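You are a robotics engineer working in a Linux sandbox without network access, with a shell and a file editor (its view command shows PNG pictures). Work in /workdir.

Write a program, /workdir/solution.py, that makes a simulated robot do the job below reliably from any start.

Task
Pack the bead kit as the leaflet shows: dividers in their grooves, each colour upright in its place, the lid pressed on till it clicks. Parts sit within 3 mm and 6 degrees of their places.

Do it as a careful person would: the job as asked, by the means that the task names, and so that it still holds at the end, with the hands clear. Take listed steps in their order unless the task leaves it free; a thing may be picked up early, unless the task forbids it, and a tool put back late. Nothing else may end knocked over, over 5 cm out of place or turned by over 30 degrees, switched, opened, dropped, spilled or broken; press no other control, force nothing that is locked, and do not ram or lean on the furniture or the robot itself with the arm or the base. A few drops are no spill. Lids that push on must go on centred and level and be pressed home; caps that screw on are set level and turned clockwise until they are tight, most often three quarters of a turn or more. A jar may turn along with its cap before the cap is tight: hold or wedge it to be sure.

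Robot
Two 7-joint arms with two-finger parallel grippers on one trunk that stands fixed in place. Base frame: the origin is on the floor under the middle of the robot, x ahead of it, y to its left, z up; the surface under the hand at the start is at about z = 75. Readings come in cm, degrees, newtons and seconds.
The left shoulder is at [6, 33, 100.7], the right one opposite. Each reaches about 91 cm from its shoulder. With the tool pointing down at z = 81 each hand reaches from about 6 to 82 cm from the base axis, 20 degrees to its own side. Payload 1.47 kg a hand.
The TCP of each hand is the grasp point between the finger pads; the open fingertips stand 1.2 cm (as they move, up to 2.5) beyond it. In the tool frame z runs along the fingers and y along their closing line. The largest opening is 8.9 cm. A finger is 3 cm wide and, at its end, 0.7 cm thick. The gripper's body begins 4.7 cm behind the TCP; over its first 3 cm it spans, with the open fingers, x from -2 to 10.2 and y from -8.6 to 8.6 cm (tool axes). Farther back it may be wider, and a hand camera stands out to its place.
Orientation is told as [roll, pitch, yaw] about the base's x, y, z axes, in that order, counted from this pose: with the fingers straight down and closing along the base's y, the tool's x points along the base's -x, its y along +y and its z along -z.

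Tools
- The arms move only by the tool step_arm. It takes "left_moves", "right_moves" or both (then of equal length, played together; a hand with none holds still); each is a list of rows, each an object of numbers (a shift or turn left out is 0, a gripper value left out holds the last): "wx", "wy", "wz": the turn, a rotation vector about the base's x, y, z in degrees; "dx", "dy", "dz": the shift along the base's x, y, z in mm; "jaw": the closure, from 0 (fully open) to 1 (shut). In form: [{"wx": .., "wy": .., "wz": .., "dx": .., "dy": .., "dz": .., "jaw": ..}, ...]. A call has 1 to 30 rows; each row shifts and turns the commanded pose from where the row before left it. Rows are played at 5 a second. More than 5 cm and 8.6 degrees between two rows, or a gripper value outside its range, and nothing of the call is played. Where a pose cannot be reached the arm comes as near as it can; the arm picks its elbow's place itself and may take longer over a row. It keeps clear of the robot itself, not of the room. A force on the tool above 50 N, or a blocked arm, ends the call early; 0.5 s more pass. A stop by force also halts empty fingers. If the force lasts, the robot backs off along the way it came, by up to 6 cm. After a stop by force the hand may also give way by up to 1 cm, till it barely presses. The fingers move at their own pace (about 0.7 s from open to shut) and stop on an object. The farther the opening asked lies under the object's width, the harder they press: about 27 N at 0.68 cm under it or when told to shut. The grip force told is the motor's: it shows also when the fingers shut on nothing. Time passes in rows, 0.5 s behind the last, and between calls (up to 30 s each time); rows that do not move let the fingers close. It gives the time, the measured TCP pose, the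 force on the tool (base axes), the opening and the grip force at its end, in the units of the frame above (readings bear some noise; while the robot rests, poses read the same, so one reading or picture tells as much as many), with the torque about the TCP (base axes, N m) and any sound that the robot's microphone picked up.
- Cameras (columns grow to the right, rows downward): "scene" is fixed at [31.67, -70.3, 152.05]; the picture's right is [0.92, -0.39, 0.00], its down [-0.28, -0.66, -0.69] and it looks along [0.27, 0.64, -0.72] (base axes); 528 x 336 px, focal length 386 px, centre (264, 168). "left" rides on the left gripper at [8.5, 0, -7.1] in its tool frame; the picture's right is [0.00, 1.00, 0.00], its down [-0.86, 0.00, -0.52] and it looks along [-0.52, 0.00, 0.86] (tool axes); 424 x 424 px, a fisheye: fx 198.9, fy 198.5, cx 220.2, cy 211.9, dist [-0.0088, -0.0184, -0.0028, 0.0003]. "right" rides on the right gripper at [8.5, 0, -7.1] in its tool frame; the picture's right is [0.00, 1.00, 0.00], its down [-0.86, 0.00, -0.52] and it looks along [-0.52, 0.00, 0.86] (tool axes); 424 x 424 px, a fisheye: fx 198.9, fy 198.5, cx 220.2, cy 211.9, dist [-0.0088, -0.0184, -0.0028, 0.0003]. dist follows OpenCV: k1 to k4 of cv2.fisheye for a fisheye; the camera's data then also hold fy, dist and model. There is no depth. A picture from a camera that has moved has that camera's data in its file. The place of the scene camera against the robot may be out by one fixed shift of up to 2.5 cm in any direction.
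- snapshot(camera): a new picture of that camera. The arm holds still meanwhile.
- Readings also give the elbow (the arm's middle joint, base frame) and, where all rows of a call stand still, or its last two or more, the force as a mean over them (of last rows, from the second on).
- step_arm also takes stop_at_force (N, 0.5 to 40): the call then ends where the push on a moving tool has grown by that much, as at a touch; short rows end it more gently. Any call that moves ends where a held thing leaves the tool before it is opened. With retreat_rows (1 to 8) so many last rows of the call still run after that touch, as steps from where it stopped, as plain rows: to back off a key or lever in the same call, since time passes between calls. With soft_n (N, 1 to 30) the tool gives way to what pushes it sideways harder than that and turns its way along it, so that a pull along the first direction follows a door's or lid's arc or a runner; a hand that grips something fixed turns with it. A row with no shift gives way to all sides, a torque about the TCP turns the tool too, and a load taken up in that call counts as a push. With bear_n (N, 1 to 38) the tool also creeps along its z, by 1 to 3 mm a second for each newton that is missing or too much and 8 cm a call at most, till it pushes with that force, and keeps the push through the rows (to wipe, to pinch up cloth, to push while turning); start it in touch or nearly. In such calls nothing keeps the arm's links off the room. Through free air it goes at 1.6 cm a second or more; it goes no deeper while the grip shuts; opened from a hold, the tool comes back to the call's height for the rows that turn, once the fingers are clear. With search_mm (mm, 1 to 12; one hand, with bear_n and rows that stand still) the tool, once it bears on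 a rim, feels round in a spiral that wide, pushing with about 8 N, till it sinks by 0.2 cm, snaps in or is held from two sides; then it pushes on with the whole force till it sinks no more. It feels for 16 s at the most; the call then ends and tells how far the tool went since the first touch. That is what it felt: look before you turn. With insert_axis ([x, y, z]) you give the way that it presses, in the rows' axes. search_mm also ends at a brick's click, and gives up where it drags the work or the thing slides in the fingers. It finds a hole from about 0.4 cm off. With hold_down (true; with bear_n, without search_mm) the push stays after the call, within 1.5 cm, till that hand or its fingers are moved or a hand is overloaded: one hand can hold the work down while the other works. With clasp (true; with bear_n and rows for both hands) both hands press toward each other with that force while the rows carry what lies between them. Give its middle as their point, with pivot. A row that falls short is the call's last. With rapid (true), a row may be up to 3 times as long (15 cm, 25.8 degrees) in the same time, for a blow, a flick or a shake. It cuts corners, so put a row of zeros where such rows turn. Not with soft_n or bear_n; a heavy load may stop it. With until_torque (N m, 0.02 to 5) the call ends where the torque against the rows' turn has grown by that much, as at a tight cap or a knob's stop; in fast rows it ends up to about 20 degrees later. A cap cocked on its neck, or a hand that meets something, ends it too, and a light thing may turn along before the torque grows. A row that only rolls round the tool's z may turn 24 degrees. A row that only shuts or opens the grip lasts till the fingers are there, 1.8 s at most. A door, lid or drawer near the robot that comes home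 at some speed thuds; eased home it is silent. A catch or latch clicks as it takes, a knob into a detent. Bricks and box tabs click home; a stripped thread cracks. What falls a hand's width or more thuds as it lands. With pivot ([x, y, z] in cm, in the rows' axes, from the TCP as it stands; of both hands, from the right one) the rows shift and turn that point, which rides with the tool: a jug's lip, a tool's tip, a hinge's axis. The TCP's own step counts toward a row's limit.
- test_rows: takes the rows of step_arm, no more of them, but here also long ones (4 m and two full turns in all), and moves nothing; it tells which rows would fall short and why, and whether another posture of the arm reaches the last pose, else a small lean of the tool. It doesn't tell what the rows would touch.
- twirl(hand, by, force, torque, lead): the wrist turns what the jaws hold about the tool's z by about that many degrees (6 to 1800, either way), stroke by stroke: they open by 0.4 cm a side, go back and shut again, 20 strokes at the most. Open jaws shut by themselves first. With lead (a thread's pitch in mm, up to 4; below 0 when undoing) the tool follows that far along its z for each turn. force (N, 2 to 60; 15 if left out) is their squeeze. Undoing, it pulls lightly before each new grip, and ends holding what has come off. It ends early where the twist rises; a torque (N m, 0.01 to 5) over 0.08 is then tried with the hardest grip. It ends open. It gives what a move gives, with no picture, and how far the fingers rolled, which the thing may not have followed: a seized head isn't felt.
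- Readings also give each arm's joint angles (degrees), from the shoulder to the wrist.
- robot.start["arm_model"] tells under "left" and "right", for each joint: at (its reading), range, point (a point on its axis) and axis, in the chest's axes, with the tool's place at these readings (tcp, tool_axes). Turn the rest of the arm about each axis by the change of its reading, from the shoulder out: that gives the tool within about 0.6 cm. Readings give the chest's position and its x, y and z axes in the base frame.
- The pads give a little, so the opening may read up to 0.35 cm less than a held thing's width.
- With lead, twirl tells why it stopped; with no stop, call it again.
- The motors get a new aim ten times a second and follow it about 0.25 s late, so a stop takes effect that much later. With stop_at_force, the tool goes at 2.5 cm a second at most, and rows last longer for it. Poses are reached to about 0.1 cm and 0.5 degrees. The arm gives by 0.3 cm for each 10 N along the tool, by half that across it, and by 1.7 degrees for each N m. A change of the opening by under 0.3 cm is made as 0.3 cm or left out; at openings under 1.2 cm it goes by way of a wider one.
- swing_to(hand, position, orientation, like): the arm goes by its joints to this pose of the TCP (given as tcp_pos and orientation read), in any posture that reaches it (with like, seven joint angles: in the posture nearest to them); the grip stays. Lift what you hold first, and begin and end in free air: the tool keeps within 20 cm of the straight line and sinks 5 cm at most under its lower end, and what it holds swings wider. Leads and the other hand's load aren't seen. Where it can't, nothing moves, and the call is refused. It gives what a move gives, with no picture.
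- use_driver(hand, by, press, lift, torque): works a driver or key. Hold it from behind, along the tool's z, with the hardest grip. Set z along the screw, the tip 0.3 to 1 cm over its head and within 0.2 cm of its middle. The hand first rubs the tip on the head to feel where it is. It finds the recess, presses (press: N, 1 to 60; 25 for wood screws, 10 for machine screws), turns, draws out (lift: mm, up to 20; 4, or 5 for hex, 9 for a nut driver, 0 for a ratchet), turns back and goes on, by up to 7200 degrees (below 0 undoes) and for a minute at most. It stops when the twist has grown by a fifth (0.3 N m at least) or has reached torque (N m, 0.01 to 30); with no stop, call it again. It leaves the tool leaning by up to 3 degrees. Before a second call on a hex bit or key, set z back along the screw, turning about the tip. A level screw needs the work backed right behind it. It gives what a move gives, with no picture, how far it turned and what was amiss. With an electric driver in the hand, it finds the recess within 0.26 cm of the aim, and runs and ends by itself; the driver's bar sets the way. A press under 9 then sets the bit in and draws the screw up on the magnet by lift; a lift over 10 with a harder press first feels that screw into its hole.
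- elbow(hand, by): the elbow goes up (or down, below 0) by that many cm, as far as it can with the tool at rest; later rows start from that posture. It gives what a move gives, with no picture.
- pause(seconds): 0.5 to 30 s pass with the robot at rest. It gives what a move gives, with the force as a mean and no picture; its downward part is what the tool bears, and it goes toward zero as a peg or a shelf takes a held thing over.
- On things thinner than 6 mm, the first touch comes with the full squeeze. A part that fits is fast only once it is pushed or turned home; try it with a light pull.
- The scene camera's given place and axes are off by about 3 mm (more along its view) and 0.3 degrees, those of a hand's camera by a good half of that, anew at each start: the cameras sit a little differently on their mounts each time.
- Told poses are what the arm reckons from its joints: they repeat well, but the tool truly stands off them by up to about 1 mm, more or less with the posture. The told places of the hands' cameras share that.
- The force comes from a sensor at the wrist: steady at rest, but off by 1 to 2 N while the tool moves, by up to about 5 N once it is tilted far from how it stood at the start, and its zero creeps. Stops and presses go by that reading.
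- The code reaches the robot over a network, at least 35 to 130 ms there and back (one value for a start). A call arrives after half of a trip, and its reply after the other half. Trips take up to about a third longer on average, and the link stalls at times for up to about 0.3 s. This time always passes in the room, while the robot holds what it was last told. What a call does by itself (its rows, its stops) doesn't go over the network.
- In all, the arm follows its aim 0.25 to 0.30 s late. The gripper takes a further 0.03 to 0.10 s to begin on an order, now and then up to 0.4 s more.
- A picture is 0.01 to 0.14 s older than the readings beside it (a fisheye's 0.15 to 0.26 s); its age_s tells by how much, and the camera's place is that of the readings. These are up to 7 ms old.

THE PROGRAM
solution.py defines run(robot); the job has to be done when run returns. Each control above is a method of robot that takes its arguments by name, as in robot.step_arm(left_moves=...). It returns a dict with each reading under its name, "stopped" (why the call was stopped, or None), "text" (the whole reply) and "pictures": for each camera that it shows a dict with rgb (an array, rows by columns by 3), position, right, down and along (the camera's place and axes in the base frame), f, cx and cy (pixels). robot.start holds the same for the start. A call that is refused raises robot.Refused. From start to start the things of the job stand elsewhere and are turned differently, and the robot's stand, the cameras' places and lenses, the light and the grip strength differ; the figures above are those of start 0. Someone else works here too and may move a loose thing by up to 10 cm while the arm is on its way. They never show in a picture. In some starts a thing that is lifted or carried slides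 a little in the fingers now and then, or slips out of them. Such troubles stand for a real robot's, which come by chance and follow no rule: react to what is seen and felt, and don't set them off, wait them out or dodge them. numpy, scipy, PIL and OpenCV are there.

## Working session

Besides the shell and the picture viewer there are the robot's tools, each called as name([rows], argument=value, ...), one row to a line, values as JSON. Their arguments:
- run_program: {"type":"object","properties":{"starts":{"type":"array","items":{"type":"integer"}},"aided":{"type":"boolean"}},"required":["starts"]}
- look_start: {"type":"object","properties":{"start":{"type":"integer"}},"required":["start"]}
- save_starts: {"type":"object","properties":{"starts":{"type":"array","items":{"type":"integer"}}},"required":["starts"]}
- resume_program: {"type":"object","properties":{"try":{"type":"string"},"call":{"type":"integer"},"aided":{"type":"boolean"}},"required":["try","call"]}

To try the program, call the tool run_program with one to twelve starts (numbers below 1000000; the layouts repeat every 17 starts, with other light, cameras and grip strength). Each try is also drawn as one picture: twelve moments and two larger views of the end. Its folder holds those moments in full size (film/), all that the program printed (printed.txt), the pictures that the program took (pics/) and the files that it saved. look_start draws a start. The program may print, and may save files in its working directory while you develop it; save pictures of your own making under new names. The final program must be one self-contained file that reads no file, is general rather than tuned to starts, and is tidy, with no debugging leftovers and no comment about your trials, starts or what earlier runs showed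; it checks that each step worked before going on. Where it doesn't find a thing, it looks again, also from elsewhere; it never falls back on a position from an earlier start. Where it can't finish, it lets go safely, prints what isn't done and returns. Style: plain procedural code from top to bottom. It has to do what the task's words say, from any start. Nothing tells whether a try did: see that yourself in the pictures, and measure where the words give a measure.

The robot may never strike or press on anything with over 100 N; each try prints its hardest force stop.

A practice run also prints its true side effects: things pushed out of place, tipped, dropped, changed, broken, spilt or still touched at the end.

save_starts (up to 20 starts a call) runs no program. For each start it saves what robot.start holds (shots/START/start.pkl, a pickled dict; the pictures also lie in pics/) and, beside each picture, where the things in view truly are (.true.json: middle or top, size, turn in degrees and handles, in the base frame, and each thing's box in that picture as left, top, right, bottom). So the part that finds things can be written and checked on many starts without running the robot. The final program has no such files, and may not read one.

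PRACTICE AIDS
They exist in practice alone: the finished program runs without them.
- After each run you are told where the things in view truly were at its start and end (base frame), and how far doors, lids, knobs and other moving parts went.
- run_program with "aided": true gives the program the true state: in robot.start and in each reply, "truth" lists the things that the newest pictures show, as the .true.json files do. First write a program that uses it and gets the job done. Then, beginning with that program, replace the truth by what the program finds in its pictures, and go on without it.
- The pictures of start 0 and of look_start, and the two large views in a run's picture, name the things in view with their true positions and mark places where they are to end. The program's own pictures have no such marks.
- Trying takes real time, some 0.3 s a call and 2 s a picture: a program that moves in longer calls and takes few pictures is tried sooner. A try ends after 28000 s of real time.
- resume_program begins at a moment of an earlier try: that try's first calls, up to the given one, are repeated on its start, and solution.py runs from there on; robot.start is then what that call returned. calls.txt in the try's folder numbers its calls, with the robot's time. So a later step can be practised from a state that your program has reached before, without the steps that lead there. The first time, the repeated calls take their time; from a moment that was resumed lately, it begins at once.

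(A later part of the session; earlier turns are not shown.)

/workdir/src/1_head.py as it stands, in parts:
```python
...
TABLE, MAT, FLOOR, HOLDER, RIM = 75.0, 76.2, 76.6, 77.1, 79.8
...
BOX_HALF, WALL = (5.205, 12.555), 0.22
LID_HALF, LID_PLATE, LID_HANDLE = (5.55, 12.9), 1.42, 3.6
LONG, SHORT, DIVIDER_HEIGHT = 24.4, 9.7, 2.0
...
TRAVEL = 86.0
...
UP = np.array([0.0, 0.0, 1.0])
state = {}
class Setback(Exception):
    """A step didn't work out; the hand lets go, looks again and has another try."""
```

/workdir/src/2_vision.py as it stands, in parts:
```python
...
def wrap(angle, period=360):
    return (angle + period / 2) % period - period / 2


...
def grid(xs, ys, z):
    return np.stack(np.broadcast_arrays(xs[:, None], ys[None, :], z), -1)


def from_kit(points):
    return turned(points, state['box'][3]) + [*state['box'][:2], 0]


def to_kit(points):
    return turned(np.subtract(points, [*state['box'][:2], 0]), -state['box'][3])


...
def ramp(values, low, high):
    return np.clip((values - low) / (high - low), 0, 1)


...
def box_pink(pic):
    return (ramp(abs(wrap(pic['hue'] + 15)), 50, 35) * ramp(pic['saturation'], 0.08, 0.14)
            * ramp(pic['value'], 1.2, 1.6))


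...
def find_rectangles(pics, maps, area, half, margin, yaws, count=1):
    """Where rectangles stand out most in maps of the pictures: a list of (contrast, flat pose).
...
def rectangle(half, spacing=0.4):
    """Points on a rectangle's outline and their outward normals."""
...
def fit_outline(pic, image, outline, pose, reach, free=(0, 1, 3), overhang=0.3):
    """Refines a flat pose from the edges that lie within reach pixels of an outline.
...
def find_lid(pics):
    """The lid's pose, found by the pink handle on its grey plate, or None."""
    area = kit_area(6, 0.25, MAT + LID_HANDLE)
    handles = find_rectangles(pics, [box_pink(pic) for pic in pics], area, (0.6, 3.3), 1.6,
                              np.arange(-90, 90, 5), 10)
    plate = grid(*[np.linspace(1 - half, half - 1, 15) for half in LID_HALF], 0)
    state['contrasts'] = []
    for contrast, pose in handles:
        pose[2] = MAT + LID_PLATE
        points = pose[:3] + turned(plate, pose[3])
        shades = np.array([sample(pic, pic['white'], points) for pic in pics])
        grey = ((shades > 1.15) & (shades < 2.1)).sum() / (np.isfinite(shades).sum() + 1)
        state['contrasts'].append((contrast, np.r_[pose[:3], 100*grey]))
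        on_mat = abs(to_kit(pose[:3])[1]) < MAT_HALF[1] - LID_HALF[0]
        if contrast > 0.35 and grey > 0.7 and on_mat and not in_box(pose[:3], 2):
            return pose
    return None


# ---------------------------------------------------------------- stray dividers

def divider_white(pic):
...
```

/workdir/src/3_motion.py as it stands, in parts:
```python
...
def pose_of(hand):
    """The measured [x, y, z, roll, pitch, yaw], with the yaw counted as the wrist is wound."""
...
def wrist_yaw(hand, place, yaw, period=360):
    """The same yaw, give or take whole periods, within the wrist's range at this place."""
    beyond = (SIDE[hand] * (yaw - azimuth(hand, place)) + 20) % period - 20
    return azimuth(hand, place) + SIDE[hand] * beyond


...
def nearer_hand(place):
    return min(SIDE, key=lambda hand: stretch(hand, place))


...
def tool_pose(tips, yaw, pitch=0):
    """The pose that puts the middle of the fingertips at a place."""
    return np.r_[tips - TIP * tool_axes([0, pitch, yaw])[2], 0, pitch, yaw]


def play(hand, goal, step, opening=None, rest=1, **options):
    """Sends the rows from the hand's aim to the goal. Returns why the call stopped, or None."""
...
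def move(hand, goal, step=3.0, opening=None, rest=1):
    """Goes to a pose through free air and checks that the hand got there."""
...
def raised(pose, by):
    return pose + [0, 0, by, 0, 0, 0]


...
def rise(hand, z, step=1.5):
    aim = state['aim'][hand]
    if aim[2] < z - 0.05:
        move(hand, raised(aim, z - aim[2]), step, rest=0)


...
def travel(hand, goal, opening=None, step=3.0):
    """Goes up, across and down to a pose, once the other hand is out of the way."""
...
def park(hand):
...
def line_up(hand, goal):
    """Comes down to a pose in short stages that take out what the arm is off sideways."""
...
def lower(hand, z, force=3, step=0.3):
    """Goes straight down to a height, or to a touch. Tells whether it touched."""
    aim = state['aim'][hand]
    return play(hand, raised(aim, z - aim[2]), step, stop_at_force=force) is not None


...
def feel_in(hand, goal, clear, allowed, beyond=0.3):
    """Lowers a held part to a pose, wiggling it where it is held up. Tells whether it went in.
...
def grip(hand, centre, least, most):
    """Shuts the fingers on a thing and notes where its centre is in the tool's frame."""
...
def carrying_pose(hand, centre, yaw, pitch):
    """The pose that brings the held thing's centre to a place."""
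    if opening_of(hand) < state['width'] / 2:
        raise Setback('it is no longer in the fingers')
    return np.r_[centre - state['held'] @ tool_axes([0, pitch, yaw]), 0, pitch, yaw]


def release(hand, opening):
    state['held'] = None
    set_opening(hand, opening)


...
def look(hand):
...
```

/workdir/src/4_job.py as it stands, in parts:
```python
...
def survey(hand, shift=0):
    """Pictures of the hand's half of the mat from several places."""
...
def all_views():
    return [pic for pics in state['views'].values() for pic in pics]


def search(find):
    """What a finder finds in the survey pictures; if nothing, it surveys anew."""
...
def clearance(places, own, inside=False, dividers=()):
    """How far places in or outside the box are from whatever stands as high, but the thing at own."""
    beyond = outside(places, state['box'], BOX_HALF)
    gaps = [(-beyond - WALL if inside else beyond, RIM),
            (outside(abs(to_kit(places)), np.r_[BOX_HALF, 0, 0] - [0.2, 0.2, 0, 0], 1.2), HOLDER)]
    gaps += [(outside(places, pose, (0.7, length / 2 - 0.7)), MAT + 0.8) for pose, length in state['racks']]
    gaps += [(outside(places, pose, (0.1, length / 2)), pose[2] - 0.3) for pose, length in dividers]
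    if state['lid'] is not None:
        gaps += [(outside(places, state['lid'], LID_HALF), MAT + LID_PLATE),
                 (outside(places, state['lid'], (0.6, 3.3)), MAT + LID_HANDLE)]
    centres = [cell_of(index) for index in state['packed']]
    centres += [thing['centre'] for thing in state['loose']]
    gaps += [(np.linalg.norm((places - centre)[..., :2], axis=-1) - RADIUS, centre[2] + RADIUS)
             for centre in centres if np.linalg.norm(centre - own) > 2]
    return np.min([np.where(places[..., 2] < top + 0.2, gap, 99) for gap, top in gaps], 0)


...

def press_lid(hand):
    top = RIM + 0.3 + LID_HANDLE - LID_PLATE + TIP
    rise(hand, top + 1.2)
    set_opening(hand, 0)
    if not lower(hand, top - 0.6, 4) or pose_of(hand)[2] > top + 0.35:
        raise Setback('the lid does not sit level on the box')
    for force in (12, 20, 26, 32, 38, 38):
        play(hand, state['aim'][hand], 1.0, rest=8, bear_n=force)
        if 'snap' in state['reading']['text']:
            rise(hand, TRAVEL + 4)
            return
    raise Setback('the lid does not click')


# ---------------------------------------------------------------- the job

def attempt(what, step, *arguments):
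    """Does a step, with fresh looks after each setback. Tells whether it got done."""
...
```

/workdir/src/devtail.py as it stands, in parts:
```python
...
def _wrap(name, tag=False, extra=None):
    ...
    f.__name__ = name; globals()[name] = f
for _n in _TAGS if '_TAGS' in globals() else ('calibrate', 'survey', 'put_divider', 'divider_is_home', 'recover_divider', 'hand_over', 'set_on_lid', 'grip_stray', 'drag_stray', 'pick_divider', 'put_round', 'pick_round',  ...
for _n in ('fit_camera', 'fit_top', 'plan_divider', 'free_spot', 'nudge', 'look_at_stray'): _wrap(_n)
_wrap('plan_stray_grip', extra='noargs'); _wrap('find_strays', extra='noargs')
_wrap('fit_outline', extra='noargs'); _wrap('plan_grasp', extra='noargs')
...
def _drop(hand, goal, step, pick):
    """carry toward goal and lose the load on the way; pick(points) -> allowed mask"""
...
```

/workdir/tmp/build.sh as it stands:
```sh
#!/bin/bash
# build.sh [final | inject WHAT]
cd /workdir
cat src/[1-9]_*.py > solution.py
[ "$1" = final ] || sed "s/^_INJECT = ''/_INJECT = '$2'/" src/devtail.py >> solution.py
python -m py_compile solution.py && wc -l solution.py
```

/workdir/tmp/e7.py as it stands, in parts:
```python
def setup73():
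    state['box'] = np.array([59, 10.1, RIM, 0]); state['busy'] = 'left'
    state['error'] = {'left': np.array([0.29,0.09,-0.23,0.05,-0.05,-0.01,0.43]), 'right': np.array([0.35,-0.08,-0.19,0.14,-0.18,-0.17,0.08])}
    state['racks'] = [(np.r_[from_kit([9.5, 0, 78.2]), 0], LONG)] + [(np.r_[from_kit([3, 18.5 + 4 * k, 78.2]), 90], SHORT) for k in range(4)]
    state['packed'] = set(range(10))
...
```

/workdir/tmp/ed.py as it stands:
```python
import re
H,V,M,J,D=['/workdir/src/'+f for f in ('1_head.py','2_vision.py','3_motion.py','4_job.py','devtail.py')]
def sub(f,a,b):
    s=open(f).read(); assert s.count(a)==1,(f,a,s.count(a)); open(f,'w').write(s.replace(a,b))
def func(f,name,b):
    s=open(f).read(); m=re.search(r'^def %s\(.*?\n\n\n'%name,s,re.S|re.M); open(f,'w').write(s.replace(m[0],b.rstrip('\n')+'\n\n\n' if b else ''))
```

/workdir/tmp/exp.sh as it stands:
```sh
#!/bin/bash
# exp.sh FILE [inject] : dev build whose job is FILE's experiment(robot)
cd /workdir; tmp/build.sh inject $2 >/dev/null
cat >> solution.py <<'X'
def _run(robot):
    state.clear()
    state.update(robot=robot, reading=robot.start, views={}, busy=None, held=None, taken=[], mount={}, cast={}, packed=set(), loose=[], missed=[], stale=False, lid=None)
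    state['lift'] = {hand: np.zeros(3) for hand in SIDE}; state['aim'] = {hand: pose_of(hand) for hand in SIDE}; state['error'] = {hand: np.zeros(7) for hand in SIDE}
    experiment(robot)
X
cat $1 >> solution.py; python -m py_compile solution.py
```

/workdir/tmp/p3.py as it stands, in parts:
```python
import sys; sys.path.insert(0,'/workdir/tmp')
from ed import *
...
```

```bash
cd /workdir; cat > tmp/p4.py <<'EOF'
import sys; sys.path.insert(0,'/workdir/tmp')
from ed import *
sub(H,"LID_HALF, LID_PLATE, LID_HANDLE = (5.55, 12.9), 1.42, 3.6","LID_HALF, LID_PLATE, LID_HANDLE, HANDLE_HALF = (5.55, 12.9), 1.42, 3.6, (0.6, 3.3)")
sub(V,"area, (0.6, 3.3), 1.6,","area, HANDLE_HALF, 1.6,")
sub(J,"state['lid'], (0.6, 3.3))","state['lid'], HANDLE_HALF)")
sub(V,'''# ---------------------------------------------------------------- stray dividers
''','''def find_raised_handle(pics):
    """The pose of the handle's top if the lid rests on the box or against it, else None."""
    maps = [box_pink(pic) * ramp(pic['value'], 1.8, 2.3) * ramp(pic['saturation'], 0.42, 0.33)
            for pic in pics]
    peaks = [find_rectangles(pics, maps, from_kit(grid(*[np.arange(-20, 15, 0.25)] * 2, z)), HANDLE_HALF,
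                             1.6, state['box'][3] + np.arange(-30, 31, 5))[0]
             for z in MAT + LID_HANDLE + np.arange(0, 3.6, 0.5)]
    contrast, pose = max(peaks, key=lambda peak: peak[0])
    return pose if contrast > 0.62 and pose[2] > MAT + LID_HANDLE + 0.4 else None


# ---------------------------------------------------------------- stray dividers
''')
func(J,'put_lid','''def lay_lid_aside(hand, handle):
    """Lifts a lid that rests askew off the box and lays it in front. Returns its flat pose."""
    yaw = wrist_yaw(hand, handle, handle[3] + 90, 180)
    goal = tool_pose(handle[:3] - 1.1 * UP, yaw)
    travel(hand, raised(goal, 4), opening=3.4)
    lower(hand, goal[2])
    grip(hand, handle[:3] - (LID_HANDLE - LID_PLATE) * UP, 0.9, 1.5)
    rise(hand, TRAVEL + 2, 1.0)
    pose = np.r_[from_kit([-BOX_HALF[0] - LID_HALF[0] - 2.5, 0, MAT + LID_PLATE]), state['box'][3]]
    goal = carrying_pose(hand, pose[:3], yaw + wrap(pose[3] + 90 - yaw, 180), 0)
    move(hand, raised(goal, TRAVEL + 2 - goal[2]), 1.5)
    lower(hand, goal[2] - 1.5, 2)
    release(hand, 4)
    return pose


def pick_lid(hand, pose):
    handle = (LID_HANDLE - LID_PLATE) * UP
    for height in (8, 2):
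        yaw = wrist_yaw(hand, pose, pose[3] + 90, 180)
        travel(hand, tool_pose(pose[:3] + handle + height * UP, yaw), opening=4)
        pic = look(hand)
        pose, quality = fit_outline(pic, pic['white'], rectangle(LID_HALF), pose, 10)
        if quality < 0.5:
            raise Setback('the lid is not where it was')
    goal = tool_pose(pose[:3] + handle - 1.6 * UP, wrist_yaw(hand, pose, pose[3] + 90, 180))
    line_up(hand, raised(goal, 1.8))
    lower(hand, goal[2], 4, 0.6)
    grip(hand, pose[:3], 0.9, 1.5)


def lid_is_level(hand):
    """Feels with the shut fingertips whether the handle is as low as that of a well seated lid."""
    top = from_kit([0, 0, RIM + 0.3 + LID_HANDLE - LID_PLATE])
    goal = tool_pose(top, wrist_yaw(hand, top, state['box'][3] + 90, 180))
    rise(hand, goal[2] + 1.5)
    travel(hand, raised(goal, 1.5), opening=0)
    return lower(hand, goal[2] - 0.6, 4) and pose_of(hand)[2] < goal[2] + 0.25


def press_lid(hand):
    for force in (12, 20, 26, 32, 38, 38):
        play(hand, state['aim'][hand], 1.0, rest=8, bear_n=force)
        if 'snap' in state['reading']['text']:
            return rise(hand, TRAVEL + 4)
    raise Setback('the lid does not click')


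def put_lid():
    hand, handle = nearer_hand(state['box']), None
    if state['stale']:
        survey(hand)
        handle = find_raised_handle(all_views())
    if handle is not None and np.linalg.norm(to_kit(handle[:3])[:2]) < 0.7 and lid_is_level(hand):
        return press_lid(hand)
    pick_lid(hand, search(find_lid) if handle is None else lay_lid_aside(hand, handle))
    yaw = wrist_yaw(hand, state['box'], state['box'][3] + 90, 180)
    goal = carrying_pose(hand, from_kit([0, 0, RIM + 0.3]), yaw, 0)
    rise(hand, goal[2] + 3, 1.0)
    move(hand, raised(goal, 3), 1.5)
    feel_in(hand, goal, 1.6, 0.6)
    release(hand, 3)
    if not lid_is_level(hand):
        raise Setback('the lid does not sit level on the box')
    press_lid(hand)
''')
s=open(J).read(); i=s.rindex('def press_lid(hand):\n    top = '); j=s.index('# ---------------------------------------------------------------- the job'); open(J,'w').write(s[:i]+s[j:])
sub(D,"'put_lid', 'press_lid',","'put_lid', 'press_lid', 'lay_lid_aside', 'pick_lid', 'lid_is_level',")
sub(D,"_wrap('plan_stray_grip', extra='noargs');","_wrap('plan_stray_grip', extra='noargs'); _wrap('find_raised_handle', extra='noargs');")
EOF
python tmp/p4.py; grep -h -B1 "op 0.0.*TOUCH" /dev/null; for f in runs/0{23,27,37,39}_*/log.txt; do grep -A4 ">> press_lid" $f | grep TOUCH | head -1 | awk '{printf "%s ", $5}'; done; echo
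python - <<'EOF'
s=open('/workdir/tmp/e7.py').read().split('def true_lid')[0]
s+='''
_XS = [-10.8, -6, -2.8, -0.5, -0.15]
_pl = pick_lid
def pick_lid(hand, pose):
    _pl(hand, pose)
    if _XS:
        x = _XS.pop(0); rise(hand, 86, 1.0)
        _drop(hand, np.r_[from_kit([0, 0, 86]), 0, 0, 90], 1.5, lambda P: abs(to_kit(P)[:, 0] - x) < 0.1)
def experiment(robot):
    setup73(); survey('left'); print(attempt('lid', put_lid)); park('left')
'''
open('/workdir/tmp/e8.py','w').write(s)
EOF
tmp/exp.sh tmp/e8.py
```

```text
84.72] 84.75] 84.81] 84.75] 84.79] 84.77] 84.79] 84.88] 84.85] 84.76] 84.8] 84.78] 84.79] 84.73] 84.78] 84.79] 84.78] 84.6] 84.78] 84.8] 84.8] 84.74] 84.69] 84.78] 84.77] 84.76] 84.78] 84.57] 84.81] 84.77] 
```

resume_program(try="039_start73", call=549, aided=true)

```text
start 73: the program ran to its end; ended at 964 s after 124 calls; force stops 0; side effects: none; picture: runs/041_start73/film.png
truly, at the start (base frame, cm): long divider middle [68.5, 10.0, 77.2], turned -90.0 degrees; short divider middle [62.0, 28.5, 77.2], turned 0.0 degrees; short divider middle [62.0, 32.5, 77.2], turned 0.0 degrees; short divider middle [62.0, 36.5, 77.2], turned 0.0 degrees; short divider middle [62.0, 40.5, 77.2], turned 0.0 degrees; pony bead pack middle [39.8, -9.3, 77.7], turned 61.0 degrees; pony bead pack middle [40.8, 26.4, 77.7], turned -139.0 degrees; pony bead pack middle [59.3, -6.4, 77.7], turned 155.0 degrees; pony bead pack middle [70.6, 43.2, 77.7], turned 104.0 degrees; elastic cord reel middle [73.2, -20.9, 77.0], turned 116.0 degrees; elastic cord reel middle [43.1, 32.8, 77.7], turned -32.0 degrees; pony bead pack middle [51.0, 48.0, 76.5], turned 117.0 degrees; pony bead pack middle [46.5, -7.2, 77.7], turned 134.0 degrees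; pony bead pack middle [46.7, -22.4, 77.7], turned 165.0 degrees; pony bead pack middle [69.1, -14.4, 77.7], turned 38.0 degrees; bead kit lid middle [45.8, 10.0, 78.0], turned -90.0 degrees
truly, at the end (base frame, cm): long divider middle [59.0, 9.9, 77.6], turned -90.0 degrees; short divider middle [59.0, 17.3, 77.6], turned 0.0 degrees; short divider middle [59.0, 12.4, 77.6], turned 0.0 degrees; short divider middle [59.0, 7.5, 77.6], turned 0.0 degrees; short divider middle [59.0, 2.6, 77.6], turned 0.0 degrees; pony bead pack middle [61.4, 19.6, 78.1], turned 80.0 degrees; pony bead pack middle [61.4, 14.9, 78.1], turned -159.0 degrees; pony bead pack middle [61.5, 10.0, 78.1], turned 155.0 degrees; pony bead pack middle [61.5, 5.1, 78.1], turned 64.0 degrees; elastic cord reel middle [61.4, 0.2, 78.1], turned 46.0 degrees; elastic cord reel middle [56.5, 19.7, 78.1], turned -61.0 degrees; pony bead pack middle [56.5, 14.9, 78.1], turned 68.0 degrees; pony bead pack middle [56.7, 10.0, 78.1], turned 134.0 degrees; pony bead pack middle [56.7, 5.0, 78.1], turned -174.0 degrees; pony bead pack middle [56.7, 0.1, 78.1], turned 57.0 degrees; bead kit lid middle [48.0, 10.1, 78.5], turned -90.0 degrees
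lid: injected drop.
lid: the lid is not where it was.
lid: the lid is not where it was.
lid: the lid is not where it was.
lid: the lid is not where it was.
lid: the lid is not where it was.
lid: the lid is not where it was.
False
elbow 25.3 time 964 pics 49 lift 0.00 0.00
```

```bash
cd /workdir; ls runs | tail -20; cat tmp/build.sh; cat tmp/exp.sh; cat tmp/ed.py
```

```text
037_start68
037_start69
037_start70
037_start71
037_start72
038_start25
038_start28
038_start38
038_start57
038_start58
038_start62
038_start68
039_start25
039_start38
039_start58
039_start62
039_start68
039_start73
040_start73
041_start73
#!/bin/bash
# build.sh [final | inject WHAT]
cd /workdir
cat src/[1-9]_*.py > solution.py
[ "$1" = final ] || sed "s/^_INJECT = ''/_INJECT = '$2'/" src/devtail.py >> solution.py
python -m py_compile solution.py && wc -l solution.py
#!/bin/bash
# exp.sh FILE [inject] : dev build whose job is FILE's experiment(robot)
cd /workdir; tmp/build.sh inject $2 >/dev/null
cat >> solution.py <<'X'
def _run(robot):
    state.clear()
    state.update(robot=robot, reading=robot.start, views={}, busy=None, held=None, taken=[], mount={}, cast={}, packed=set(), loose=[], missed=[], stale=False, lid=None)
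    state['lift'] = {hand: np.zeros(3) for hand in SIDE}; state['aim'] = {hand: pose_of(hand) for hand in SIDE}; state['error'] = {hand: np.zeros(7) for hand in SIDE}
    experiment(robot)
X
cat $1 >> solution.py; python -m py_compile solution.py
import re
H,V,M,J,D=['/workdir/src/'+f for f in ('1_head.py','2_vision.py','3_motion.py','4_job.py','devtail.py')]
def sub(f,a,b):
    s=open(f).read(); assert s.count(a)==1,(f,a,s.count(a)); open(f,'w').write(s.replace(a,b))
def func(f,name,b):
    s=open(f).read(); m=re.search(r'^def %s\(.*?\n\n\n'%name,s,re.S|re.M); open(f,'w').write(s.replace(m[0],b.rstrip('\n')+'\n\n\n' if b else ''))
```

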